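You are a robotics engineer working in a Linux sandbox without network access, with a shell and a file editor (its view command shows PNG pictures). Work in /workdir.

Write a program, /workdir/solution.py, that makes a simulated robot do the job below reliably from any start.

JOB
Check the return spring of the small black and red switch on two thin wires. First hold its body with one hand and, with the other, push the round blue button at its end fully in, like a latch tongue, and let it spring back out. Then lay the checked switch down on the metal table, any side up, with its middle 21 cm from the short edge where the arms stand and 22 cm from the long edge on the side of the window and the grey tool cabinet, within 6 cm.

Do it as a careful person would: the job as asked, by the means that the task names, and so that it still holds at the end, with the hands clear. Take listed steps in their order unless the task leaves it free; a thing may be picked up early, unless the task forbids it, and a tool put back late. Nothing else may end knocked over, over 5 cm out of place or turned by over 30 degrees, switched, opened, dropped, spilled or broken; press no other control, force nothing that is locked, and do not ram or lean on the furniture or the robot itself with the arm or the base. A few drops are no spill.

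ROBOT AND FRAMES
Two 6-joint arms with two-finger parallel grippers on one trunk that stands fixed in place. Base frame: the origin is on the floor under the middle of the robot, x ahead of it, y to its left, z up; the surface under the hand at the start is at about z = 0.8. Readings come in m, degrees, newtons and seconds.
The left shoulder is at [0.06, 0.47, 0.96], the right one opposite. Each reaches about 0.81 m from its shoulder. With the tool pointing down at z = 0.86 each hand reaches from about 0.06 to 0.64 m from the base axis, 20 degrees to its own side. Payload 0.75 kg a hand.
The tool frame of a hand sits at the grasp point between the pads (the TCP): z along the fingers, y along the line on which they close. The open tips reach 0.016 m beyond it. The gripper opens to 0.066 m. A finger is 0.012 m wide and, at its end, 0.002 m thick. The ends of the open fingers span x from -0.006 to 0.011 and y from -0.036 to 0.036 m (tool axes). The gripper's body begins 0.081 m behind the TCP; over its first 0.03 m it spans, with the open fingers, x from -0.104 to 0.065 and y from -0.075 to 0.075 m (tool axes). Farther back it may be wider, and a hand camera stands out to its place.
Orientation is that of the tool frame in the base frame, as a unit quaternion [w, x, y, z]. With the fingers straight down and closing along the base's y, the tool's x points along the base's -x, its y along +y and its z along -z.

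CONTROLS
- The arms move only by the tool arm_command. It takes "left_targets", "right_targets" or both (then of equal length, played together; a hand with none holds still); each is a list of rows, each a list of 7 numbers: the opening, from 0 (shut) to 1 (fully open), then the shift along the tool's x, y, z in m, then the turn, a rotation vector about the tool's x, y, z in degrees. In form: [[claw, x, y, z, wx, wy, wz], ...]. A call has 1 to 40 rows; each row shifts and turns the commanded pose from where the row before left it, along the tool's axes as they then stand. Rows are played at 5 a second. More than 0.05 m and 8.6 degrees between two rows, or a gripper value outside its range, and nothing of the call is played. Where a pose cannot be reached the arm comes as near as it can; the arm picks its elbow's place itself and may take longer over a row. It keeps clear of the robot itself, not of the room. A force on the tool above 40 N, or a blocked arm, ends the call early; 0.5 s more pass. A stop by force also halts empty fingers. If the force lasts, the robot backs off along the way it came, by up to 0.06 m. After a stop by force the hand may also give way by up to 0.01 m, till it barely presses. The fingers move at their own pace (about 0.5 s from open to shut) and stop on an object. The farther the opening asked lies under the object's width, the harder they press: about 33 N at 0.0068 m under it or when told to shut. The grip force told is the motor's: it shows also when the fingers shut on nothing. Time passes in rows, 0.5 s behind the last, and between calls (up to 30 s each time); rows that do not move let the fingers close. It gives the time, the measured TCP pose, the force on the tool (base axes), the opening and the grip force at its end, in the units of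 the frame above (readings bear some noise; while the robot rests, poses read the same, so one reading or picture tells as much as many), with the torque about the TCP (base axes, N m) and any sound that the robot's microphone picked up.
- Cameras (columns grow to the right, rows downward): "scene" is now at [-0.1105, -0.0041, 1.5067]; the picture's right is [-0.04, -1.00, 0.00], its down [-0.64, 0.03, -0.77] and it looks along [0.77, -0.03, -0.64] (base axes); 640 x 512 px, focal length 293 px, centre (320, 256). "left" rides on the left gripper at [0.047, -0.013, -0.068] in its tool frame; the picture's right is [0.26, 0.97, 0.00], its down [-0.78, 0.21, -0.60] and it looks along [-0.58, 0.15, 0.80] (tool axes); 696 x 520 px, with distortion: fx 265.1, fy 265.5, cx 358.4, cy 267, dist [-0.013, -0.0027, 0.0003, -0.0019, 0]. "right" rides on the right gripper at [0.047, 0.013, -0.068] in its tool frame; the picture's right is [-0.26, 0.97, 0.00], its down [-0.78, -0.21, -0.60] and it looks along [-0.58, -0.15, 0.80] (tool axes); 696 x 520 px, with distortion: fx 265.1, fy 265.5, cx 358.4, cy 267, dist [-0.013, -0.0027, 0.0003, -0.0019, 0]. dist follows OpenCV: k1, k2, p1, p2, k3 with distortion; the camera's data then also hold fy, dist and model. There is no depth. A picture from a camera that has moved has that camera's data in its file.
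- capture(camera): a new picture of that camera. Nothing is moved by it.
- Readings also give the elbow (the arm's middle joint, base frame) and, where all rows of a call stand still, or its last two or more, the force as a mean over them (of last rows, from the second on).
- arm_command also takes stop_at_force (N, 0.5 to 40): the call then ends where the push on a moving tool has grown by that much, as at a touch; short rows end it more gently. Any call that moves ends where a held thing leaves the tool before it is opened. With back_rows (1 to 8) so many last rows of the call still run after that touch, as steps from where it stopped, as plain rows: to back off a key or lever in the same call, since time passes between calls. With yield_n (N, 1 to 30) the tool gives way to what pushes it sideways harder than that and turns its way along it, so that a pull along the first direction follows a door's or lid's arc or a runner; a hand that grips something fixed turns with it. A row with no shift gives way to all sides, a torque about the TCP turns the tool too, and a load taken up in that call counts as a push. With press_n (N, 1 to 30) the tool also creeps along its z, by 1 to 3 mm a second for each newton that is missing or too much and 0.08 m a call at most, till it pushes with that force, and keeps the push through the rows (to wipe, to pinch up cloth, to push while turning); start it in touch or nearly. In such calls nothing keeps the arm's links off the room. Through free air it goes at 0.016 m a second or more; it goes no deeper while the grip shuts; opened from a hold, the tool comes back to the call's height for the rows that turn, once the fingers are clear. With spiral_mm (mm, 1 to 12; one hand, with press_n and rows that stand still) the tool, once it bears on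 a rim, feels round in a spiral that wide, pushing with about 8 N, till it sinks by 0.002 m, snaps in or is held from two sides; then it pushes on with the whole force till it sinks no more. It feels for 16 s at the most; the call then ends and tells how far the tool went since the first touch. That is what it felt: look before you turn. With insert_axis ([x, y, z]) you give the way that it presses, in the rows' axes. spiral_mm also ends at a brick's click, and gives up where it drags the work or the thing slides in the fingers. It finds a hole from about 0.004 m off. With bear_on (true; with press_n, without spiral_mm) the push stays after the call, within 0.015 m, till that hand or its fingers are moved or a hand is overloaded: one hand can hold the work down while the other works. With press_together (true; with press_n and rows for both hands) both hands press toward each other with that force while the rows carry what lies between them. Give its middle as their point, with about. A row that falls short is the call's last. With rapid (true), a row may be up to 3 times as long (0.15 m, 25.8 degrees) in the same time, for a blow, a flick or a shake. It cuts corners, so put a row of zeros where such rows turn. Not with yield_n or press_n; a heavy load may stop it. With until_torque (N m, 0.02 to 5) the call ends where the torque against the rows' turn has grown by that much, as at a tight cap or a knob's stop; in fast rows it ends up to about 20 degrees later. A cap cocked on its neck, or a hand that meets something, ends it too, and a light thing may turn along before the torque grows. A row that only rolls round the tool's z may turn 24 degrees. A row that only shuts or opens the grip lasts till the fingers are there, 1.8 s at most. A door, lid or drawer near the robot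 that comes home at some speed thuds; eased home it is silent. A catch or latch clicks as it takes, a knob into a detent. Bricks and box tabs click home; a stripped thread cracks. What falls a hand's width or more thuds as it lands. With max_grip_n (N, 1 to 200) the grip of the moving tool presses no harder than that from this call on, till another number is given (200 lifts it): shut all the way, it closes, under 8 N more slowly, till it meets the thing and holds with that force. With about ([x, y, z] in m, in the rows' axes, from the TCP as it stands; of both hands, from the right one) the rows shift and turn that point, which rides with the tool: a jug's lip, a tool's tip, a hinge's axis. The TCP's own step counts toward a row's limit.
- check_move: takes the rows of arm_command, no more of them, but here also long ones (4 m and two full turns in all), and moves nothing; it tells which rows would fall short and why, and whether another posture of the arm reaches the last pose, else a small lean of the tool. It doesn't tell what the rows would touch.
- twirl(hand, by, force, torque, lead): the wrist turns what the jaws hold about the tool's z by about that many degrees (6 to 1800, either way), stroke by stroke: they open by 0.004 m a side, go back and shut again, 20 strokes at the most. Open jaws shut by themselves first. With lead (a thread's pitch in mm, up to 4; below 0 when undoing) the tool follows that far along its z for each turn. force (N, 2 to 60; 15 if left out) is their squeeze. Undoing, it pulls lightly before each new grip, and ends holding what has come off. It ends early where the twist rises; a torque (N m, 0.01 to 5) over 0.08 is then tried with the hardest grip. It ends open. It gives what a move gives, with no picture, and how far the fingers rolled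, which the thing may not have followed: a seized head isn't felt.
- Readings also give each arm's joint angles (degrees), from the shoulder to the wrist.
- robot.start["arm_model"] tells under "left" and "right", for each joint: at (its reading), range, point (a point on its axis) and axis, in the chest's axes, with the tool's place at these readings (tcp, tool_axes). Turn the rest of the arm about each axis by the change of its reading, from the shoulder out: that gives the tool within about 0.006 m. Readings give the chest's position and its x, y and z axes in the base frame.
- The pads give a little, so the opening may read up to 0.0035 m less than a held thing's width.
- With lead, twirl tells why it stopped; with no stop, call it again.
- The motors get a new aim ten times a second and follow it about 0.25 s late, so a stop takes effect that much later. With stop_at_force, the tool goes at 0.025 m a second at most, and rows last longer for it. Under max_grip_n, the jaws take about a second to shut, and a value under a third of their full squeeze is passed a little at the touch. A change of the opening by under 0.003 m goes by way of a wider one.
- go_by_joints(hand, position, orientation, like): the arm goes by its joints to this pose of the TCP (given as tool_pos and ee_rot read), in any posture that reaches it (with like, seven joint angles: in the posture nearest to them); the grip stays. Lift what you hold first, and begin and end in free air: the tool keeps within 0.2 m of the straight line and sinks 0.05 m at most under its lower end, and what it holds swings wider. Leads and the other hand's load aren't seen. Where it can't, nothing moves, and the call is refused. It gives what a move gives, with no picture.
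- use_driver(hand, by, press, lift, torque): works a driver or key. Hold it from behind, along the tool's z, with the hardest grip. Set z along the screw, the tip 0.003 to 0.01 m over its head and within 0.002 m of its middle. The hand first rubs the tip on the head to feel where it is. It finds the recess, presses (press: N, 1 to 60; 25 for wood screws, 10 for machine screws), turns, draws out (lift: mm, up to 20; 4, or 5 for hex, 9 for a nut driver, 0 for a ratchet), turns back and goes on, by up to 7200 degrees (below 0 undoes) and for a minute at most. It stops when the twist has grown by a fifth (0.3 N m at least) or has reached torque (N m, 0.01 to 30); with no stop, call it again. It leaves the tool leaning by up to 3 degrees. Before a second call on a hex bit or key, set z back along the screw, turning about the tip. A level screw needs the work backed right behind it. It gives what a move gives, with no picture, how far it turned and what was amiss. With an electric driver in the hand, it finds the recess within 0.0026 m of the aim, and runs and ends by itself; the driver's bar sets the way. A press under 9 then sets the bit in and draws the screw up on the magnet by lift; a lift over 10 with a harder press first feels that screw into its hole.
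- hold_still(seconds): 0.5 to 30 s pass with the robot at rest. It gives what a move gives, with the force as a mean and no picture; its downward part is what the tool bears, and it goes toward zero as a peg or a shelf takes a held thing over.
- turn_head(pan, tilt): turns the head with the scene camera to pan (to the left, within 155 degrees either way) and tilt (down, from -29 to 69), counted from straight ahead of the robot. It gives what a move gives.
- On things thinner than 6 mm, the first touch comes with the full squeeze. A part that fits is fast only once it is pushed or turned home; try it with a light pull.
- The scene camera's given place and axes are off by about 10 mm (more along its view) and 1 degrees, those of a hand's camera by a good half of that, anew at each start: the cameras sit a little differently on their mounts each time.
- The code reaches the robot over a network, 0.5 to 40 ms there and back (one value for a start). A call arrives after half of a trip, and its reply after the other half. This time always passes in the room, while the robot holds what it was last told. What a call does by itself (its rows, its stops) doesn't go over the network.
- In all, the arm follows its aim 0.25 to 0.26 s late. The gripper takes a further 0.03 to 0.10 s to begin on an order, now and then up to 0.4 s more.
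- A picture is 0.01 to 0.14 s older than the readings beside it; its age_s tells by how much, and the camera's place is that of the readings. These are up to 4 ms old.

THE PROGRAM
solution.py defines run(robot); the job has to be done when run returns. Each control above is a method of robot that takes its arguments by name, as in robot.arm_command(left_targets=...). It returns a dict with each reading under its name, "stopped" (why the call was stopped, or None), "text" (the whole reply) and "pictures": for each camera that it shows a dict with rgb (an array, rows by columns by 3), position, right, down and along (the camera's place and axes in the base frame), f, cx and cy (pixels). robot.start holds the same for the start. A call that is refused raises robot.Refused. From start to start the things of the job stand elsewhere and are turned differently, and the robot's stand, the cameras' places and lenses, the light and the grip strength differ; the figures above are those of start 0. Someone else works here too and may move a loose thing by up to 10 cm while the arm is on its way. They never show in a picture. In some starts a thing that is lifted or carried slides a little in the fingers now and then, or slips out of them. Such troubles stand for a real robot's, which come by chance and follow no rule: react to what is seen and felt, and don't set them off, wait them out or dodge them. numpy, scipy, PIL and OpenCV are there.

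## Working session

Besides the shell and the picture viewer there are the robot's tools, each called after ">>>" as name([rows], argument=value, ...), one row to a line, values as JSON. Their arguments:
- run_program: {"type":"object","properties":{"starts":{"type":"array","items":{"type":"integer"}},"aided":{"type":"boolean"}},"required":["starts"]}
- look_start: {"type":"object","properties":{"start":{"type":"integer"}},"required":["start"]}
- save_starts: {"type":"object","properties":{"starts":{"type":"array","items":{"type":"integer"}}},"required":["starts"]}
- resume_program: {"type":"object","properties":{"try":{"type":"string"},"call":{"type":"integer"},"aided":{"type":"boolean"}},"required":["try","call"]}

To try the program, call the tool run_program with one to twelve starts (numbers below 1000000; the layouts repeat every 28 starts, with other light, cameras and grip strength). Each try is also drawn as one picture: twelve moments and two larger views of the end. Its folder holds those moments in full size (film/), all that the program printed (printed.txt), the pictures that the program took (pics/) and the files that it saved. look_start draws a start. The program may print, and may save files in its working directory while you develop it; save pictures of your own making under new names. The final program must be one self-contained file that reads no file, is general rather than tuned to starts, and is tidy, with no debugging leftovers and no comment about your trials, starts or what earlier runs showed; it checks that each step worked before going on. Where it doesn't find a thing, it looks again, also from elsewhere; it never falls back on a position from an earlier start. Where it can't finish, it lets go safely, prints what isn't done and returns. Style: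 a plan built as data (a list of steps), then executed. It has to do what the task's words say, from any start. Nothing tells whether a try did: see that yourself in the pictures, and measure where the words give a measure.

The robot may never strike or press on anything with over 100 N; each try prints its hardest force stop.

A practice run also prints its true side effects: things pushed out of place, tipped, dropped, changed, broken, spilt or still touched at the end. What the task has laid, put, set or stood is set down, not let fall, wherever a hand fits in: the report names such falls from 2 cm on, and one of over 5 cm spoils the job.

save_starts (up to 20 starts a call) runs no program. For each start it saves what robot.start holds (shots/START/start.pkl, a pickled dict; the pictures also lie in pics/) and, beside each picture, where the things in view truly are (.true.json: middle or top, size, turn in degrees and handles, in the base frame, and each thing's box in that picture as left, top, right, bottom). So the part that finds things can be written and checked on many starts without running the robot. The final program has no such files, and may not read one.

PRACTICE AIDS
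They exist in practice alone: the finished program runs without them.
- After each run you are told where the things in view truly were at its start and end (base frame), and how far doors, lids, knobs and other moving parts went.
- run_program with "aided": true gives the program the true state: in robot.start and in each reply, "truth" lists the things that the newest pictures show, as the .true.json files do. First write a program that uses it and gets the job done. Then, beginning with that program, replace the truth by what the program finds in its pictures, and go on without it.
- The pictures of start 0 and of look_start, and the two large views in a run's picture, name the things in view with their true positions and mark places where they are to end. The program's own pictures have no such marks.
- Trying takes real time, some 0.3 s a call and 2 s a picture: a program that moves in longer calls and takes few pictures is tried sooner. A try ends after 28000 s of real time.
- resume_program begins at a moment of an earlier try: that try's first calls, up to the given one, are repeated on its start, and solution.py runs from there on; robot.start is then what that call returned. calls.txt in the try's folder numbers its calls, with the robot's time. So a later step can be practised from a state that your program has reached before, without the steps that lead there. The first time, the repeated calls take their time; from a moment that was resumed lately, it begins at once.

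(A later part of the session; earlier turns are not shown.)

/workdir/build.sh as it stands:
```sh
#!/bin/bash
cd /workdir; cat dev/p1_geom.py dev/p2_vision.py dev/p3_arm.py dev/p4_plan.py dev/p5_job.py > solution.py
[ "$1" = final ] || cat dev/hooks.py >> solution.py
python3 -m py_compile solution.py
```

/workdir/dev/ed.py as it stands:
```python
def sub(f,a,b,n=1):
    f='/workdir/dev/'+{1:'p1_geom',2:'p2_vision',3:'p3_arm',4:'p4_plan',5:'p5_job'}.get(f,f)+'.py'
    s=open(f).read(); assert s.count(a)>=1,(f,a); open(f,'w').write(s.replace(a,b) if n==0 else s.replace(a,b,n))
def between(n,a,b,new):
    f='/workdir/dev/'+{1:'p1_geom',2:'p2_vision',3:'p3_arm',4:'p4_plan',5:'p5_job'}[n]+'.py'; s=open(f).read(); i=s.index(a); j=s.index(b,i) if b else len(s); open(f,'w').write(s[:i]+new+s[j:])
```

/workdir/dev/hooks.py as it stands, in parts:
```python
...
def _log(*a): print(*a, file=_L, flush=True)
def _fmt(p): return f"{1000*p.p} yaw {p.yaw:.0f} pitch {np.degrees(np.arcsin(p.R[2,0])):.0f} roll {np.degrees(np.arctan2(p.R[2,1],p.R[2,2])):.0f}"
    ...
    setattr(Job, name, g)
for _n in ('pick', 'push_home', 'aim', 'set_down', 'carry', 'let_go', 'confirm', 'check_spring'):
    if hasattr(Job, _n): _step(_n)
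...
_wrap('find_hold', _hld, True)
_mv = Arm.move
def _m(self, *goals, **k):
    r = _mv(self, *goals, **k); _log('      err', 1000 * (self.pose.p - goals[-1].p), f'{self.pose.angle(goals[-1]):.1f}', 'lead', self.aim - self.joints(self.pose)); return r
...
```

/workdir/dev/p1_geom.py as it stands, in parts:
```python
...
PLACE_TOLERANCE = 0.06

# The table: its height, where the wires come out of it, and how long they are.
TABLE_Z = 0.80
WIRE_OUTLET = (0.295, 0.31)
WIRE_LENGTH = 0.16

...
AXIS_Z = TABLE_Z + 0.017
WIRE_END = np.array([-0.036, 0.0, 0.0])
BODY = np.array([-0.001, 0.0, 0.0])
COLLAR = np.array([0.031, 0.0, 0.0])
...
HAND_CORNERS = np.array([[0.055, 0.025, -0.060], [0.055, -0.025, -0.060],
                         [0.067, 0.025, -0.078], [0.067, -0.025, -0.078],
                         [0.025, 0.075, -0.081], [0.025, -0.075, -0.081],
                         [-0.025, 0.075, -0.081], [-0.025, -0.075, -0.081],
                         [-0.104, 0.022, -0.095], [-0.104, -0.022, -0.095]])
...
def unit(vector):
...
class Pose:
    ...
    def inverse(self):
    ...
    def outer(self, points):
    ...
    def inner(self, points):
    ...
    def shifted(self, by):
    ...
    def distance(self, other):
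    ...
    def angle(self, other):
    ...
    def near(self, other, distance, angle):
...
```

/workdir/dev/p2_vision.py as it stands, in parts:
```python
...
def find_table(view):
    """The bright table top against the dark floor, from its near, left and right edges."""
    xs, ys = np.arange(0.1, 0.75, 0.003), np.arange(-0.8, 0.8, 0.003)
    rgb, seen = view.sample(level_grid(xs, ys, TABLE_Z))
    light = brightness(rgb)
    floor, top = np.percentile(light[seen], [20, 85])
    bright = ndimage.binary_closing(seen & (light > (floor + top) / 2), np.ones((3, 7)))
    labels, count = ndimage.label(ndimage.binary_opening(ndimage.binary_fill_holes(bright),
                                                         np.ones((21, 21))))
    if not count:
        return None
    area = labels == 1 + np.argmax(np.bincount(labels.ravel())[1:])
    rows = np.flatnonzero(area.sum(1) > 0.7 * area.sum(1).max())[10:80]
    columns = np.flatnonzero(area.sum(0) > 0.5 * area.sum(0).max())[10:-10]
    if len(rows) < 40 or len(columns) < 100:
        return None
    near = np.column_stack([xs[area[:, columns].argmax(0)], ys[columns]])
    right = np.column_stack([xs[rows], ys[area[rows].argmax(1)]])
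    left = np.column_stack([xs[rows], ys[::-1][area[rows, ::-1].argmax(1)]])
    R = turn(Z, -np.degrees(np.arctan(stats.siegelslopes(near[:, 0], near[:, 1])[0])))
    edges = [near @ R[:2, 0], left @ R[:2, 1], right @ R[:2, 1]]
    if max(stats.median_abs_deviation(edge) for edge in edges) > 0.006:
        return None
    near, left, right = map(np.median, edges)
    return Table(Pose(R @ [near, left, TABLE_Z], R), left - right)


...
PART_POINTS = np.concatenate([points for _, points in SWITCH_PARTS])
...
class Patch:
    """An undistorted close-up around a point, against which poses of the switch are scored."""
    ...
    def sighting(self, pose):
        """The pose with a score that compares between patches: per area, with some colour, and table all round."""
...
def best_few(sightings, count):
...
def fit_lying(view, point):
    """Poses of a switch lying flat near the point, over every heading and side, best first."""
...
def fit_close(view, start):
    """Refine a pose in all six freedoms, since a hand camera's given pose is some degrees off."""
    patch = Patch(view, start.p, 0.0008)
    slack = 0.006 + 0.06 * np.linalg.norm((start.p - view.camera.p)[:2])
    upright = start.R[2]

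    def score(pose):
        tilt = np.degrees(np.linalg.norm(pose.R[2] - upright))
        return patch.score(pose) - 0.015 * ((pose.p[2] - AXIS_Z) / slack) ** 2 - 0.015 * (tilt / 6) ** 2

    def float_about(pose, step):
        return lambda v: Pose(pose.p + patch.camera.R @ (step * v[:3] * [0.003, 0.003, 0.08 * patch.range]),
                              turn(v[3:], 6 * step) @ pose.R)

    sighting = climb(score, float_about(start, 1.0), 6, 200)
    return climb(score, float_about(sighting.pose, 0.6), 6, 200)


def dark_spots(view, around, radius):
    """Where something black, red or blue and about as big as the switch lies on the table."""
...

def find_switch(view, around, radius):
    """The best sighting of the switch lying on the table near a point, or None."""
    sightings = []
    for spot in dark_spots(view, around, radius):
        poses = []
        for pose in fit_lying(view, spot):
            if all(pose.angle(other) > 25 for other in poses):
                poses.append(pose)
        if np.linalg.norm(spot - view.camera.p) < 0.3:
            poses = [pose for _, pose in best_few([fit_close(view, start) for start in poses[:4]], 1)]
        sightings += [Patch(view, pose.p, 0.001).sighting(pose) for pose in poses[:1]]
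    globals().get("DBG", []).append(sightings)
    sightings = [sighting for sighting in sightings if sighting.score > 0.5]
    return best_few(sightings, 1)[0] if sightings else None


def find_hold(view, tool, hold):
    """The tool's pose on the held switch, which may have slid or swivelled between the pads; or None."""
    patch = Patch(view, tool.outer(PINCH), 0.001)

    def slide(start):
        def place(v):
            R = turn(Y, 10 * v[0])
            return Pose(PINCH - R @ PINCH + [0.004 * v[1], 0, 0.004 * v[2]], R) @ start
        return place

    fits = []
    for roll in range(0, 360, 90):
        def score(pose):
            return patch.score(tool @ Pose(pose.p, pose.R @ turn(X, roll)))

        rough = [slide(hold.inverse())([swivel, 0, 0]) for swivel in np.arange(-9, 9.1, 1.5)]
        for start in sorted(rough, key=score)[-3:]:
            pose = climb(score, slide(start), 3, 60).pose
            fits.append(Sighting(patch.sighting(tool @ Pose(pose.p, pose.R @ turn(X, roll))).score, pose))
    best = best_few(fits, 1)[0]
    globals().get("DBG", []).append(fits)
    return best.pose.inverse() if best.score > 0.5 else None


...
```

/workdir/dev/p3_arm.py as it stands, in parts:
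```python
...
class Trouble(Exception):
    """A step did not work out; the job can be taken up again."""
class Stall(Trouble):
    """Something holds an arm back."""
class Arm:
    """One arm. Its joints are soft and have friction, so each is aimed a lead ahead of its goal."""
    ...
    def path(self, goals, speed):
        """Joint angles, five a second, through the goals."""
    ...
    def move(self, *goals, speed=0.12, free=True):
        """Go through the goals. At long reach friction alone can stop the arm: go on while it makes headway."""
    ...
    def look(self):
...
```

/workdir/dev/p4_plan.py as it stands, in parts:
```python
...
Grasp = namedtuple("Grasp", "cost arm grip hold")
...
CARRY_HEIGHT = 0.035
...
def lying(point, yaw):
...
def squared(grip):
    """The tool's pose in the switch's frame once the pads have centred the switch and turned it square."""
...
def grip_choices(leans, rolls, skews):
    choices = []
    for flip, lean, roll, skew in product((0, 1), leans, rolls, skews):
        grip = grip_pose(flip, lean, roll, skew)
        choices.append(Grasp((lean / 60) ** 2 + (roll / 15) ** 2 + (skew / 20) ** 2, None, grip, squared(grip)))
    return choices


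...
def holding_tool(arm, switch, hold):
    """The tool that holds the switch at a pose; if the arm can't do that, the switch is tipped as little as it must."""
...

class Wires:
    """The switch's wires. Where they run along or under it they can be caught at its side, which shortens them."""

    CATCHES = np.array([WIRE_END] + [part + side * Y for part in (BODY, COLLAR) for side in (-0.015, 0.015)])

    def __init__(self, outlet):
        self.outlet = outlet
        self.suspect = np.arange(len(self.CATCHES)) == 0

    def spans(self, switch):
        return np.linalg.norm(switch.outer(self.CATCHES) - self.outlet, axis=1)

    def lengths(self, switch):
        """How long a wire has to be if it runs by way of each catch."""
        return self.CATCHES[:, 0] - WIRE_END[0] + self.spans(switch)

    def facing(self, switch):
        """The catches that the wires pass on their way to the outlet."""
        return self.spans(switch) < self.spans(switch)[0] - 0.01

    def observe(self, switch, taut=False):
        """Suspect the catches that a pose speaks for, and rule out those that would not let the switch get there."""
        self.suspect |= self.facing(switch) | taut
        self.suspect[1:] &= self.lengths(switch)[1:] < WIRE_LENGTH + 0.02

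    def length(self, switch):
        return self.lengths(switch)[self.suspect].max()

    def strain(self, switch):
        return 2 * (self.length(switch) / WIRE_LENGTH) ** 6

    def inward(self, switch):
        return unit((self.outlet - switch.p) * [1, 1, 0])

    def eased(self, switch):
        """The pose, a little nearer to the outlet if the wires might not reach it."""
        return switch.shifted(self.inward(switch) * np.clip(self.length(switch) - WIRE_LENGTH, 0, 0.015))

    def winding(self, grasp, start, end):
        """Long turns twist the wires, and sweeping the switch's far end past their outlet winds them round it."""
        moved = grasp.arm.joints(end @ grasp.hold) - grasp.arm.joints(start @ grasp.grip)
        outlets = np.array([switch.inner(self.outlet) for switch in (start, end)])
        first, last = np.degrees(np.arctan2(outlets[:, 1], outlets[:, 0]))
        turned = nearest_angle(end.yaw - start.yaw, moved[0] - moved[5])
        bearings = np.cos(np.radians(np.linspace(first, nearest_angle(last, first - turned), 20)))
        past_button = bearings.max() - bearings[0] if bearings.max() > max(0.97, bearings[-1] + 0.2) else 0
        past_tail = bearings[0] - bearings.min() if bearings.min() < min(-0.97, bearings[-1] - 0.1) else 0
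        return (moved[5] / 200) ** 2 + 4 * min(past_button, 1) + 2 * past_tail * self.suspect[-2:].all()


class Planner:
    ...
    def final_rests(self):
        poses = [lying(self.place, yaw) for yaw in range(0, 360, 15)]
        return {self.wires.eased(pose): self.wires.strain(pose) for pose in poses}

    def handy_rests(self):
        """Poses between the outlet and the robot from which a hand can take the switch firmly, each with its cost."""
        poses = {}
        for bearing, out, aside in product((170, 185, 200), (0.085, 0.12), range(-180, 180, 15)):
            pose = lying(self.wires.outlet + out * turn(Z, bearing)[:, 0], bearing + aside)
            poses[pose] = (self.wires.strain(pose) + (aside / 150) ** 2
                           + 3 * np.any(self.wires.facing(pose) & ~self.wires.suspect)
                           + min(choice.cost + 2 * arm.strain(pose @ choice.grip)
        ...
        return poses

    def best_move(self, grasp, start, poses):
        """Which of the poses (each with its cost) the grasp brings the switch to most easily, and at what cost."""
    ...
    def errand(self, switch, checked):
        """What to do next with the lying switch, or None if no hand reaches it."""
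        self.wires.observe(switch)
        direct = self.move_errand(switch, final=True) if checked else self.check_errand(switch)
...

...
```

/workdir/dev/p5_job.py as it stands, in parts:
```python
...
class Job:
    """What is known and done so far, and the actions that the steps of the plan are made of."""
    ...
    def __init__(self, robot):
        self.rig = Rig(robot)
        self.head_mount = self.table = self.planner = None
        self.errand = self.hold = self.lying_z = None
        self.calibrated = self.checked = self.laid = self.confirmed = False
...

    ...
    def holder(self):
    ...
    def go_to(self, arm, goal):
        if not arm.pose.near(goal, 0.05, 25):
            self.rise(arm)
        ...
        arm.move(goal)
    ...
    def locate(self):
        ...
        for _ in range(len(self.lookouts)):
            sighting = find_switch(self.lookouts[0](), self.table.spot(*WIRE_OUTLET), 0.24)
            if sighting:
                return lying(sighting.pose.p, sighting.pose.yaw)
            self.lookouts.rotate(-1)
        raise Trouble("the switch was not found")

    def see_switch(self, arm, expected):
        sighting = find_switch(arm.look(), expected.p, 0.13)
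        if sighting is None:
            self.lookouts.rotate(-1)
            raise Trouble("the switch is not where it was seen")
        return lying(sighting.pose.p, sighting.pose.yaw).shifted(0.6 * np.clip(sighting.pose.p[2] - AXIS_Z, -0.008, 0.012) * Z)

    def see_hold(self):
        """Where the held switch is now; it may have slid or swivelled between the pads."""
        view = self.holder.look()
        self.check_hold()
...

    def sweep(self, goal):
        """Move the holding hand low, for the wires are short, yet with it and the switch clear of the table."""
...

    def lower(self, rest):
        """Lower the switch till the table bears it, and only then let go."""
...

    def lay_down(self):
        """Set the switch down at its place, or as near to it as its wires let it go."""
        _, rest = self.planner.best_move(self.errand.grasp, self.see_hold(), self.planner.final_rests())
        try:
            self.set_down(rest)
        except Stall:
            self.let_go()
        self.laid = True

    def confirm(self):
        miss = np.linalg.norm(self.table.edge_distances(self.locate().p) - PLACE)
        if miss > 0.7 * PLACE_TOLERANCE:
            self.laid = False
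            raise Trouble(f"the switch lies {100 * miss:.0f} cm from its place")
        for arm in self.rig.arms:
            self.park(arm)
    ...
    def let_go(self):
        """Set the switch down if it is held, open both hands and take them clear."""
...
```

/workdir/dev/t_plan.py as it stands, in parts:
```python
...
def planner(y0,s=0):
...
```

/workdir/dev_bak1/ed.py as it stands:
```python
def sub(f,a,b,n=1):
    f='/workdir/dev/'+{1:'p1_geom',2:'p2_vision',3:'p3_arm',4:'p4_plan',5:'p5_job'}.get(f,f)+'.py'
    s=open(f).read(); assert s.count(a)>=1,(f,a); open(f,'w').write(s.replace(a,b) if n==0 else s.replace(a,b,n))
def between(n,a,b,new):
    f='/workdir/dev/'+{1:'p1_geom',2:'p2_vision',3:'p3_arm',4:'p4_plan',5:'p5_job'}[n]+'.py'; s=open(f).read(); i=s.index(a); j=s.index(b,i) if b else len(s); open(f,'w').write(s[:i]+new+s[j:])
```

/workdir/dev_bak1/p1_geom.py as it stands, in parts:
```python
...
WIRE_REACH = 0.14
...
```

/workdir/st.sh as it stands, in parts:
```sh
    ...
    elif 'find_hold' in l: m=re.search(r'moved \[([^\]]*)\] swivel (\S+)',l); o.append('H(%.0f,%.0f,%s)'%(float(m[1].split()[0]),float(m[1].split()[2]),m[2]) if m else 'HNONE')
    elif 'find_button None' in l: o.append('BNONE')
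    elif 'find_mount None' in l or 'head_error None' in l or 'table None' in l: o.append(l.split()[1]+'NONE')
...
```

View /workdir/v/a.png

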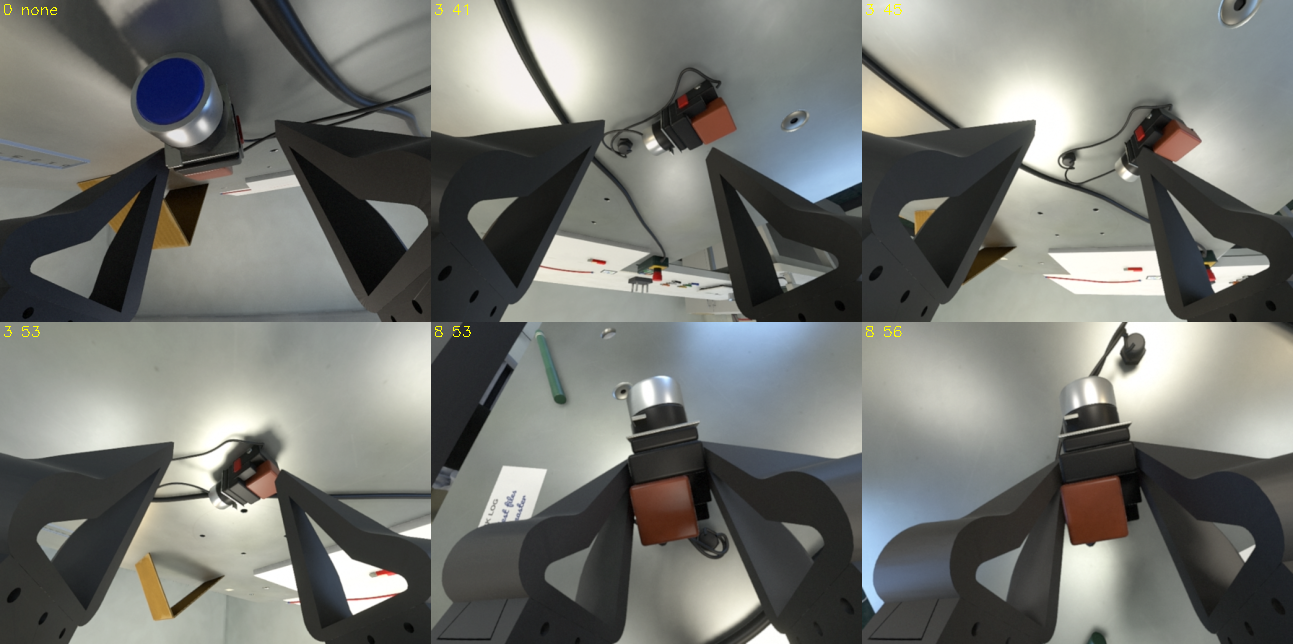

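```bash
cd /workdir && python3 - <<'E'
import sys; sys.path.insert(0,'dev')
from ed import *
sub(1,'''# The table: its height, where the wires come out of it, and how long they are.''','''# The table: its height, where the wires come out of it, and how far they reach at least and at most.''')
sub(1,'WIRE_LENGTH = 0.16','WIRE_REACH = (0.145, 0.185)')
between(4,'class Wires:','    def winding','''class Wires:
    """The switch's wires. Where they run along or under it they can be caught at its side, which shortens them."""

    # Where a wire may come free of the switch: first its own bend behind the switch, then the catches.
    EXITS = np.array([WIRE_END - 0.012 * X] + [part + side * Y for part in (BODY, COLLAR) for side in (-0.015, 0.015)])

    def __init__(self, outlet):
        self.outlet, self.worry = outlet, 0.2
        self.suspect = np.arange(len(self.EXITS)) == 0

    def spans(self, switch):
        return np.linalg.norm(switch.outer(self.EXITS) - self.outlet, axis=1)

    def lengths(self, switch):
        """How long a wire has to be to run by way of each exit."""
        return np.abs(self.EXITS[:, 0] - WIRE_END[0]) + self.spans(switch)

    def length(self, switch):
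        return self.lengths(switch)[self.suspect].max()

    def inward(self, switch):
        return unit((self.outlet - switch.p) * [1, 1, 0])

    def passed(self, switch):
        """The catches that the wires pass on their way to the outlet."""
        return self.spans(switch) < self.spans(switch)[0] - 0.015

    def note_reached(self, switch):
        self.suspect[1:] &= self.lengths(switch)[1:] < WIRE_REACH[1]

    def note_lying(self, switch):
        self.suspect |= self.passed(switch)
        self.note_reached(switch)

    def note_taut(self, switch):
        if self.lengths(switch)[0] < 0.9 * WIRE_REACH[0]:
            self.suspect |= self.length(switch) < 0.9 * WIRE_REACH[0]
            self.worry = 1.0

    def strain(self, switch):
        free, caught = (np.array([self.lengths(switch)[0], self.length(switch)]) / WIRE_REACH[0]) ** 6
        return free + self.worry * (caught - free)

    def feelers(self, switch):
        """Poses that lead out to this one in short steps, from as far as the wires surely reach."""
        shortfalls = np.arange(0, np.clip(self.length(switch) - WIRE_REACH[0] + 0.005, 0.001, 0.07), 0.015)
        return [switch.shifted(shortfall * self.inward(switch)) for shortfall in shortfalls[::-1]]

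''')
sub(4,"return {self.wires.eased(pose): self.wires.strain(pose) for pose in poses}","return {pose: self.wires.strain(pose) for pose in poses}")
sub(4,"self.wires.facing(pose)","self.wires.passed(pose)")
sub(4,"self.wires.observe(switch)","self.wires.note_lying(switch)")
sub(4,'''        choices.append(Grasp((lean / 60) ** 2 + (roll / 15) ** 2 + (skew / 20) ** 2, None, grip, squared(grip)))
''','''        camera_dip = max(0, -grip.R[2, 0] - 0.3)
        cost = (lean / 60) ** 2 + (roll / 15) ** 2 + (skew / 20) ** 2 + (camera_dip / 0.4) ** 2
        choices.append(Grasp(cost, None, grip, squared(grip)))
''')
between(5,'    def sweep(self, goal):','    def lower','''    def sweep(self, switch):
        """Move the switch to a pose, low but clear of the table. Tells by how much its wires hold it back."""
        arm, wires = self.holder, self.planner.wires
        goal = holding_tool(arm, switch, self.hold)
        wanted = goal @ self.hold.inverse()
        outline = np.vstack([self.hold.inner(PART_POINTS), HAND_CORNERS])
        lifted = arm.pose.shifted(Z * max(0, goal.p[2] - arm.pose.p[2]))
        way = [pose.shifted(Z * max(0, TABLE_Z + 0.02 - pose.outer(outline)[:, 2].min()))
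               for pose in arm.between(lifted, goal, 4)[:-1]]
        with suppress(Stall):
            arm.move(lifted, *way, goal, speed=0.06)
        seen = self.see_hold()
        lag = (seen.p - wanted.p) @ wires.inward(switch)
        if lag < 0.011 and seen.near(wanted, 0.025, 12):
            wires.note_reached(seen)
            return 0
        wires.note_taut(seen)
        return np.clip(lag, 0.005, 0.025)

    def carry(self, switch):
        """Feel a way out to a pose, giving way if the wires hold the switch back. Tells the pose it has got to."""
        *feelers, goal = self.planner.wires.feelers(switch)
        for switch in [pose for pose in feelers if self.holder.strain(pose @ self.hold) < np.inf] + [goal]:
            lag = self.sweep(switch)
            if lag:
                break
        for _ in range(2):
            if lag:
                switch = switch.shifted(lag * self.planner.wires.inward(switch))
                lag = self.sweep(switch)
        if lag:
            raise Stall("the wires hold the switch back")
        return switch

''')
between(5,'    def lay_down','    def confirm','''    def lay_down(self):
        """Set the switch down at its place. If its wires stop it short, turn it so that they reach farther."""
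        try:
            for _ in range(2):
                _, rest = self.planner.best_move(self.errand.grasp, self.holder.pose @ self.hold.inverse(),
                                                 self.planner.final_rests())
                reached = self.carry(rest.shifted(CARRY_HEIGHT * Z)).shifted(-CARRY_HEIGHT * Z)
                if reached.distance(rest) < 0.4 * PLACE_TOLERANCE:
                    break
            self.lower(reached)
        except Stall:
            self.let_go()
        self.laid = True

''')
sub(5,'miss > 0.7 * PLACE_TOLERANCE','miss > 0.75 * PLACE_TOLERANCE')
sub(5,'arm.pose.near(goal, 0.05, 25)','arm.pose.near(goal, 0.10, 45)')
sub(2,"near, left, right = map(np.median, edges)","near, left, right = [np.median(edge) for edge in edges] + 0.0015 * np.array([-1, 1, -1])")
between(2,'def find_switch','def find_hold','''def find_switch(view, around, radius, last=None):
    """The best sighting of the switch lying on the table near a point, or None; last is an earlier sighting."""
    candidates = [[last.pose]] if last else []
    for spot in dark_spots(view, around, radius):
        candidates.append([])
        for pose in fit_lying(view, spot):
            if all(pose.angle(other) > 25 for other in candidates[-1]):
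                candidates[-1].append(pose)
    sightings = []
    for poses in filter(None, candidates):
        pose = poses[0]
        if pose.distance(view.camera) < 0.3:
            _, pose = best_few([fit_close(view, start) for start in poses[:4]], 1)[0]
        sightings.append(Patch(view, pose.p, 0.001).sighting(pose))
    globals().get("DBG", []).append(sightings)
    sightings = [sighting for sighting in sightings if sighting.score > 0.5]
    return best_few(sightings, 1)[0] if sightings else None


''')
sub(2,'''    upright = start.R[2]
''','''    upright = np.round(start.R[2])
''')
between(5,'    def see_switch','    def see_hold','''    def see_switch(self, arm, expected):
        """Where the hand's camera sees the switch lie. Its height partly makes up for the error of the arm's reading."""
        self.sighting = find_switch(arm.look(), expected.p, 0.13, self.sighting)
        if self.sighting is None:
            self.lookouts.rotate(-1)
            raise Trouble("the switch is not where it was seen")
        seen = self.sighting.pose
        return lying(seen.p, seen.yaw).shifted(0.6 * np.clip(seen.p[2] - AXIS_Z, -0.008, 0.012) * Z)

''')
sub(5,'''            sighting = find_switch(self.lookouts[0](), self.table.spot(*WIRE_OUTLET), 0.24)
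            if sighting:
                return lying(sighting.pose.p, sighting.pose.yaw)
''','''            self.sighting = find_switch(self.lookouts[0](), self.table.spot(*WIRE_OUTLET), 0.24)
            if self.sighting:
                return lying(self.sighting.pose.p, self.sighting.pose.yaw)
''')
sub(5,'self.errand = self.hold = self.lying_z = None','self.sighting = self.errand = self.hold = self.lying_z = None')
E
sed -i "s/'set_down', 'carry', 'let_go'/'set_down', 'carry', 'lower', 'lay_down', 'let_go'/" dev/hooks.py
python3 - <<'E'
h=open('/workdir/dev/hooks.py').read()
h=h.replace("_mv = Arm.move\n",'''_sw = Job.sweep
def _sw2(self, sw):
    r = _sw(self, sw); W = self.planner.wires; s = self.holder.pose @ self.hold.inverse()
    _log(f'    # sweep {1000*r:.0f} lag {1000*(s.p-sw.p)@W.inward(sw):.0f} to {_fmt(sw)} len {1000*W.lengths(s)*W.suspect}'); return r
Job.sweep = _sw2
_mv = Arm.move
''',1)
open('/workdir/dev/hooks.py','w').write(h)
s=open('/workdir/st.sh').read()
s=s.replace("    elif 'find_button None'","    elif l.startswith('# sweep'): o[-1]+=('TAUT' if l.split()[2]!='0' else 'l')+l.split()[4]\n    elif l=='== lay_down': o.append('LAY')\n    elif 'find_button None'",1)
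open('/workdir/st.sh','w').write(s)
E
./build.sh; cd dev && OMP_NUM_THREADS=1 python3 t_plan.py | cut -c1-175
```

```text
0 0.1 180 x... right f0 l-36 r0 s-0 c0.4/0.6 j7 -117>-148 b -85/167 > 150/128 rest [0.21 0.32] -145
        x... left f1 l10 r5 s-0 c0.1/1.0 j7 -70>-84>12 b 150/128 > 104/131 > 178/159 check [0.22 0.31] y-90 p32 rest [0.21 0.22] 135 4.3s
1 -0.1 24 .... right f0 l40 r5 s-0 c1.8/2.5 j7 33>-100>-84 b -120/133 > -158/85 > -152/97 check [0.22 0.23] y110 p22 rest [0.21 0.22] 105 0.3s
2 0.05 45 .... left f1 l10 r-5 s-0 c0.2/1.5 j7 99>-83>-38 b -142/114 > 107/95 > 133/109 check [0.22 0.31] y-90 p42 rest [0.21 0.22] 180 1.3s
3 0.15 94 xxxx left f0 l-36 r-5 s-0 c0.6/1.6 j7 -112>-92 b -3/176 > -120/182 rest [0.21 0.3 ] 110
        xxxx left f1 l5 r0 s-0 c0.0/3.9 j7 31>-78>-70 b -120/182 > 156/171 > 88/208 check [0.25 0.35] y-110 p42 rest [0.21 0.22] -135 7.1s
4 0.1 -174 x... right f0 l-36 r0 s-0 c0.4/0.6 j7 -126>-148 b -85/169 > 150/128 rest [0.21 0.32] -145
        x... left f1 l10 r5 s-0 c0.1/1.0 j7 -70>-84>12 b 150/128 > 104/131 > 178/159 check [0.22 0.31] y-90 p32 rest [0.21 0.22] 135 4.7s
5 0.0 -13 .... right f1 l36 r0 s-0 c0.4/2.4 j7 -111>94 b 127/122 > -120/117 rest [0.18 0.29] 110
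        .... left f1 l-10 r0 s-0 c0.5/1.5 j7 22>-119>-32 b -120/117 > 107/95 > 148/99 check [0.22 0.31] y-90 p42 rest [0.21 0.22] 165 3.8s
6 -0.1 72 xxxx right f1 l20 r0 s-0 c0.1/5.1 j7 124>84>142 b 50/158 > -100/172 > -122/221 check [0.22 0.31] y90 p22 rest [0.21 0.22] 75 1.2s
7 -0.1 51 .x.. right f1 l25 r0 s-0 c0.2/1.2 j7 141>84>106 b 81/168 > -158/156 > -152/166 check [0.22 0.23] y110 p22 rest [0.21 0.22] 105 1.1s
8 -0.1 91 xxxx right f1 l30 r-10 s-0 c0.9/4.7 j7 95>66>136 b 51/156 > -155/171 > -122/221 check [0.25 0.27] y110 p22 rest [0.21 0.22] 75 0.6s
9 0.1 -112 .... left f1 l5 r0 s-0 c0.0/0.4 j7 -112>-98>-18 b 119/153 > 142/74 > 148/99 check [0.22 0.35] y-110 p22 rest [0.21 0.22] 165 1.4s
10 0.05 -98 .... left f1 l30 r10 s-0 c1.7/2.9 j7 -112>-73>75 b 159/48 > 124/89 > -107/131 check [0.22 0.35] y-90 p22 rest [0.21 0.22] 60 0.2s
11 0.1 -159 .... left f1 l-0 r5 s-0 c0.1/0.5 j7 -64>-92>-15 b 176/61 > 125/87 > 148/99 check [0.22 0.35] y-90 p42 rest [0.21 0.22] 165 0.9s
12 0.1 84 x.xx left f1 l5 r-10 s-0 c0.6/4.8 j7 47>-98>-78 b -71/148 > 156/171 > 88/208 check [0.25 0.35] y-110 p42 rest [0.21 0.22] -135 0.5s
13 0.05 -79 .... right f0 l-28 r5 s-10 c0.6/1.0 j7 106>149 b 176/101 > 120/86 rest [0.22 0.34] -100
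        .... left f1 l10 r10 s-0 c0.5/0.9 j7 -124>-100>-29 b 120/86 > 125/88 > 133/109 check [0.22 0.35] y-90 p32 rest [0.21 0.22] 180 4.3s
14 0.1 -31 x.x. left f1 l30 r-5 s-0 c0.6/5.8 j7 -156>-81>58 b -66/183 > 106/148 > -107/190 check [0.25 0.31] y-90 p22 rest [0.21 0.22] 60 1.5s
15 0.0 27 .... left f1 l40 r-15 s-20 c3.5/5.5 j7 115>-94 b -167/97 > 105/129 rest [0.18 0.29] -115
        .... left f1 l-0 r10 s-0 c0.5/1.0 j7 -118>-114>-22 b 105/129 > 125/87 > 148/99 check [0.22 0.35] y-90 p42 rest [0.21 0.22] 165 2.9s
16 0.0 -104 .... right f0 l-28 r0 s-0 c0.2/1.0 j7 116>124 b -148/126 > 120/86 rest [0.22 0.34] -100
        .... left f1 l25 r10 s-0 c0.8/2.4 j7 -116>-98>-66 b 120/86 > 124/89 > 88/146 check [0.22 0.35] y-90 p22 rest [0.21 0.22] -135 2.3s
17 0.15 -67 .... left f0 l48 r15 s10 c4.5/4.7 j7 30>132 b -178/133 > 150/62 rest [0.22 0.34] -130
        .... left f1 l10 r0 s-0 c0.0/0.4 j7 -83>-86>-13 b 150/62 > 125/88 > 148/99 check [0.22 0.35] y-90 p32 rest [0.21 0.22] 165 2.2s
```

>>> run_program(starts=[3,31,59,12,14,6,8,40], aided=true)

```text
start 3: the program ran to its end; ended at 295 s after 230 calls; force stops 19, the hardest at 45 N; side effects: none; picture: runs/012_start3/film.png
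truly, at the start (base frame, m): panel push button middle [0.567, 0.024, 0.817], turned 94.0 degrees; aluminium plate top [0.4, 0.15, 0.8], turned 90.0 degrees; felt pen cap middle [0.371, 0.273, 0.806], turned 37.0 degrees; slim felt pen middle [0.336, 0.318, 0.806], turned 37.0 degrees; screwdriver middle [0.327, -0.197, 0.808], turned -54.0 degrees; paper slip middle [0.373, 0.123, 0.8], its own corners [[0.407, 0.08, 0.8], [0.4, 0.17, 0.8], [0.34, 0.165, 0.8], [0.347, 0.076, 0.8]], 100% lying open; ruler middle [0.5, -0.13, 0.801], turned -180.0 degrees; pendant cable middle [0.518, 0.081, 0.729]
truly, at the end (base frame, m): panel push button middle [0.488, 0.226, 0.817], turned -11.0 degrees; aluminium plate top [0.4, 0.15, 0.8], turned 90.0 degrees; slim felt pen middle [0.336, 0.318, 0.806], turned 37.0 degrees; felt pen cap middle [0.371, 0.273, 0.806], turned 37.0 degrees; screwdriver middle [0.327, -0.197, 0.808], turned -54.0 degrees; button wire middle [0.51, 0.197, 0.824]; button wire middle [0.513, 0.179, 0.81]
truly, parts that move: blue button slides from 0 (shut) to 4 (open) mm: -0 at the start, -0 to 4 on the way, -0 at the end
Could not push the blue button in and let it spring back: the switch sits askew in the fingers.
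Could not lay the switch at its place: the left arm cannot bring the switch there.
Could not see it lie there with the hands clear: the switch lies 6 cm from its place.
Could not see it lie there with the hands clear: the switch lies 8 cm from its place.
Done: the button went fully in and sprang back, and the switch lies at its place.

start 31: the program ran to its end; ended at 244 s after 184 calls; force stops 5, the hardest at 40 N; side effects: none; picture: runs/012_start31/film.png
truly, at the start (base frame, m): panel push button middle [0.567, 0.024, 0.817], turned 94.0 degrees; blue button middle [0.566, 0.057, 0.816], slid to 0.0029 (shut 0.0, open 0.004); aluminium plate top [0.4, 0.15, 0.8], turned 90.0 degrees; screwdriver middle [0.327, -0.197, 0.808], turned -54.0 degrees; felt pen cap middle [0.371, 0.273, 0.806], turned 37.0 degrees; slim felt pen middle [0.336, 0.318, 0.806], turned 37.0 degrees; ruler middle [0.5, -0.13, 0.801], turned 180.0 degrees; paper slip middle [0.373, 0.122, 0.8], its own corners [[0.407, 0.08, 0.8], [0.4, 0.169, 0.8], [0.34, 0.165, 0.8], [0.347, 0.075, 0.8]], 100% lying open; pendant cable middle [0.518, 0.081, 0.729]; folded cardboard strip middle [0.759, -0.141, 0.852], turned 93.0 degrees
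truly, at the end (base frame, m): panel push button middle [0.493, 0.216, 0.817], turned -69.0 degrees; aluminium plate top [0.4, 0.15, 0.8], turned 90.0 degrees; slim felt pen middle [0.336, 0.318, 0.806], turned 37.0 degrees; felt pen cap middle [0.371, 0.273, 0.806], turned 37.0 degrees; screwdriver middle [0.327, -0.197, 0.808], turned -54.0 degrees; button wire middle [0.533, 0.193, 0.832]; button wire middle [0.528, 0.185, 0.817]
truly, parts that move: blue button slides from 0 (shut) to 4 (open) mm: 2.9 at the start, -0 to 4 on the way, -0 at the end; emergency stop button slides from 0 (shut) to 5 (open) mm: 0 at the start, 0 to 0 on the way, 0 at the end; pendant run key slides from 0 (shut) to 2 (open) mm: -0 at the start, -0 to -0 on the way, -0 at the end
Could not see it lie there with the hands clear: the switch lies 5 cm from its place.
Could not see it lie there with the hands clear: the switch lies 20 cm from its place.
Done: the button went fully in and sprang back, and the switch lies at its place.

start 59: the program ran to its end; ended at 286 s after 225 calls; force stops 22, the hardest at 47 N; side effects: none; picture: runs/012_start59/film.png
truly, at the start (base frame, m): panel push button middle [0.567, 0.024, 0.817], turned 94.0 degrees; aluminium plate top [0.4, 0.15, 0.8], turned 90.0 degrees; felt pen cap middle [0.371, 0.273, 0.806], turned 37.0 degrees; slim felt pen middle [0.336, 0.318, 0.806], turned 37.0 degrees; paper slip middle [0.373, 0.122, 0.8], its own corners [[0.407, 0.08, 0.8], [0.4, 0.169, 0.8], [0.34, 0.165, 0.8], [0.347, 0.075, 0.8]], 100% lying open; button wire middle [0.573, 0.073, 0.814]; button wire middle [0.581, 0.063, 0.807]; pendant cable middle [0.518, 0.081, 0.729]
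truly, at the end (base frame, m): panel push button middle [0.508, 0.207, 0.818], turned 5.0 degrees; aluminium plate top [0.4, 0.15, 0.8], turned 90.0 degrees; slim felt pen middle [0.336, 0.318, 0.806], turned 37.0 degrees; felt pen cap middle [0.371, 0.273, 0.806], turned 37.0 degrees; screwdriver middle [0.327, -0.197, 0.808], turned -54.0 degrees; button wire middle [0.51, 0.182, 0.813]; button wire middle [0.518, 0.176, 0.817]
truly, parts that move: blue button slides from 0 (shut) to 4 (open) mm: -0 at the start, -0 to 4 on the way, -0 at the end
Could not push the blue button in and let it spring back: the switch sits askew in the fingers.
Could not see it lie there with the hands clear: the switch lies 15 cm from its place.
Could not see it lie there with the hands clear: the switch lies 7 cm from its place.
Done: the button went fully in and sprang back, and the switch lies at its place.

start 12: the program ran to its end; ended at 118 s after 94 calls; force stops 4, the hardest at 40 N; side effects: none; picture: runs/012_start12/film.png
truly, at the start (base frame, m): panel push button middle [0.497, 0.074, 0.817], turned 84.0 degrees; blue button middle [0.502, 0.11, 0.816], slid to -0.0 (shut 0.0, open 0.004); aluminium plate top [0.4, 0.1, 0.8], turned 90.0 degrees; felt pen cap middle [0.371, 0.223, 0.806], turned 37.0 degrees; slim felt pen middle [0.336, 0.268, 0.806], turned 37.0 degrees; paper slip middle [0.373, 0.072, 0.8], its own corners [[0.407, 0.03, 0.8], [0.4, 0.119, 0.8], [0.34, 0.115, 0.8], [0.347, 0.025, 0.8]], 100% lying open; screwdriver middle [0.327, -0.247, 0.808], turned -54.0 degrees; button wire middle [0.503, 0.079, 0.815]; button wire middle [0.559, 0.05, 0.804]; ruler middle [0.5, -0.18, 0.801], turned 180.0 degrees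; pendant cable middle [0.521, 0.028, 0.729]
truly, at the end (base frame, m): panel push button middle [0.495, 0.146, 0.817], turned -28.0 degrees; aluminium plate top [0.4, 0.1, 0.8], turned 90.0 degrees; slim felt pen middle [0.336, 0.268, 0.806], turned 37.0 degrees; screwdriver middle [0.327, -0.247, 0.808], turned -54.0 degrees; felt pen cap middle [0.371, 0.223, 0.806], turned 37.0 degrees; ruler middle [0.5, -0.18, 0.801], turned 180.0 degrees
truly, parts that move: blue button slides from 0 (shut) to 4 (open) mm: -0 at the start, -0 to 4 on the way, -0 at the end
Could not see it lie there with the hands clear: the switch lies 6 cm from its place.
Done: the button went fully in and sprang back, and the switch lies at its place.

start 14: the program ran to its end; ended at 104 s after 74 calls; force stops 0; side effects: none; picture: runs/012_start14/film.png
truly, at the start (base frame, m): panel push button middle [0.581, 0.229, 0.817], turned -31.0 degrees; aluminium plate top [0.4, 0.1, 0.8], turned 90.0 degrees; screwdriver middle [0.327, -0.247, 0.808], turned -54.0 degrees; ruler middle [0.5, -0.18, 0.801], turned -180.0 degrees; paper slip middle [0.373, 0.073, 0.8], its own corners [[0.407, 0.03, 0.8], [0.4, 0.12, 0.8], [0.34, 0.115, 0.8], [0.347, 0.026, 0.8]], 100% lying open; pendant cable middle [0.521, 0.029, 0.729]; felt pen cap middle [0.371, 0.223, 0.806], turned 37.0 degrees
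truly, at the end (base frame, m): panel push button middle [0.49, 0.176, 0.817], turned 61.0 degrees; aluminium plate top [0.4, 0.1, 0.8], turned 90.0 degrees; slim felt pen middle [0.336, 0.268, 0.806], turned 37.0 degrees; screwdriver middle [0.327, -0.247, 0.808], turned -54.0 degrees; felt pen cap middle [0.371, 0.223, 0.806], turned 37.0 degrees; ruler middle [0.5, -0.18, 0.801], turned -180.0 degrees
truly, parts that move: emergency stop button slides from 0 (shut) to 5 (open) mm: 0 at the start, 0 to 0 on the way, 0 at the end; pendant minus key slides from 0 (shut) to 2 (open) mm: -0 at the start, -0 to -0 on the way, -0 at the end; blue button slides from 0 (shut) to 4 (open) mm: -0 at the start, -0 to 4 on the way, -0 at the end
Done: the button went fully in and sprang back, and the switch lies at its place.

start 6: the program ran to its end; ended at 98 s after 78 calls; force stops 0; side effects: none; picture: runs/012_start6/film.png
truly, at the start (base frame, m): panel push button middle [0.614, -0.189, 0.819], turned 72.0 degrees; aluminium plate top [0.4, -0.1, 0.8], turned 90.0 degrees; slim felt pen middle [0.336, 0.068, 0.806], turned 37.0 degrees; felt pen cap middle [0.371, 0.023, 0.806], turned 37.0 degrees; paper slip middle [0.374, -0.127, 0.8], its own corners [[0.407, -0.17, 0.8], [0.4, -0.08, 0.8], [0.34, -0.085, 0.8], [0.347, -0.174, 0.8]], 100% lying open; screwdriver middle [0.327, -0.447, 0.808], turned -54.0 degrees; ruler middle [0.5, -0.38, 0.801], turned -180.0 degrees; button wire middle [0.578, -0.159, 0.813]; button wire middle [0.611, -0.157, 0.807]; pendant cable middle [0.521, -0.171, 0.729]
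truly, at the end (base frame, m): panel push button middle [0.491, -0.033, 0.818], turned 66.0 degrees; blue button middle [0.506, -0.001, 0.815], slid to -0.0 (shut 0.0, open 0.004); aluminium plate top [0.4, -0.1, 0.8], turned 90.0 degrees; screwdriver middle [0.327, -0.447, 0.808], turned -54.0 degrees; ruler middle [0.5, -0.38, 0.801], turned -180.0 degrees; paper slip middle [0.374, -0.127, 0.8], its own corners [[0.407, -0.17, 0.8], [0.4, -0.08, 0.8], [0.34, -0.085, 0.8], [0.347, -0.174, 0.8]], 100% lying open
truly, parts that move: blue button slides from 0 (shut) to 4 (open) mm: -0 at the start, -0 to 4 on the way, -0 at the end
Done: the button went fully in and sprang back, and the switch lies at its place.

start 8: the program ran to its end; ended at 94 s after 76 calls; force stops 0; side effects: none; picture: runs/012_start8/film.png
truly, at the start (base frame, m): panel push button middle [0.636, -0.165, 0.818], turned 91.0 degrees; aluminium plate top [0.4, -0.1, 0.8], turned 90.0 degrees; felt pen cap middle [0.371, 0.023, 0.806], turned 37.0 degrees; slim felt pen middle [0.336, 0.068, 0.806], turned 37.0 degrees; paper slip middle [0.373, -0.128, 0.8], its own corners [[0.407, -0.17, 0.8], [0.4, -0.081, 0.8], [0.34, -0.085, 0.8], [0.347, -0.175, 0.8]], 100% lying open; ruler middle [0.5, -0.38, 0.801], turned 180.0 degrees; screwdriver middle [0.327, -0.447, 0.808], turned -54.0 degrees; button wire middle [0.586, -0.164, 0.811]; button wire middle [0.6, -0.156, 0.807]; pendant cable middle [0.521, -0.171, 0.729]; folded cardboard strip middle [0.759, -0.391, 0.852], turned 93.0 degrees
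truly, at the end (base frame, m): panel push button middle [0.488, -0.034, 0.818], turned 61.0 degrees; blue button middle [0.506, -0.003, 0.814], slid to -0.0 (shut 0.0, open 0.004); aluminium plate top [0.4, -0.1, 0.8], turned 90.0 degrees; screwdriver middle [0.327, -0.447, 0.808], turned -54.0 degrees; ruler middle [0.5, -0.38, 0.801], turned 180.0 degrees; paper slip middle [0.373, -0.128, 0.8], its own corners [[0.407, -0.17, 0.8], [0.4, -0.081, 0.8], [0.34, -0.085, 0.8], [0.347, -0.175, 0.8]], 100% lying open
truly, parts that move: blue button slides from 0 (shut) to 4 (open) mm: -0 at the start, -0 to 4 on the way, -0 at the end; emergency stop button slides from 0 (shut) to 5 (open) mm: 0 at the start, 0 to 0 on the way, 0 at the end
Done: the button went fully in and sprang back, and the switch lies at its place.

start 40: the program ran to its end; ended at 135 s after 107 calls; force stops 8, the hardest at 40 N; side effects: none; picture: runs/012_start40/film.png
truly, at the start (base frame, m): panel push button middle [0.497, 0.075, 0.817], turned 84.0 degrees; blue button middle [0.502, 0.11, 0.816], slid to -0.0 (shut 0.0, open 0.004); aluminium plate top [0.4, 0.1, 0.8], turned 90.0 degrees; screwdriver middle [0.327, -0.247, 0.808], turned -54.0 degrees; paper slip middle [0.373, 0.073, 0.8], its own corners [[0.407, 0.03, 0.8], [0.4, 0.12, 0.8], [0.34, 0.115, 0.8], [0.347, 0.026, 0.8]], 100% lying open; slim felt pen middle [0.336, 0.268, 0.806], turned 37.0 degrees; felt pen cap middle [0.371, 0.223, 0.806], turned 37.0 degrees; button wire middle [0.503, 0.079, 0.815]; ruler middle [0.5, -0.18, 0.801], turned -180.0 degrees; button wire middle [0.559, 0.05, 0.804]; pendant cable middle [0.521, 0.029, 0.729]
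truly, at the end (base frame, m): panel push button middle [0.512, 0.147, 0.818], turned 17.0 degrees; blue button middle [0.547, 0.156, 0.817], slid to -0.0 (shut 0.0, open 0.004); aluminium plate top [0.4, 0.1, 0.8], turned 90.0 degrees; slim felt pen middle [0.336, 0.268, 0.806], turned 37.0 degrees; screwdriver middle [0.327, -0.247, 0.808], turned -54.0 degrees; felt pen cap middle [0.371, 0.223, 0.806], turned 37.0 degrees; ruler middle [0.5, -0.18, 0.801], turned -180.0 degrees
truly, parts that move: blue button slides from 0 (shut) to 4 (open) mm: -0 at the start, -0 to 4 on the way, -0 at the end
Could not see it lie there with the hands clear: the switch lies 6 cm from its place.
Done: the button went fully in and sprang back, and the switch lies at its place.
```

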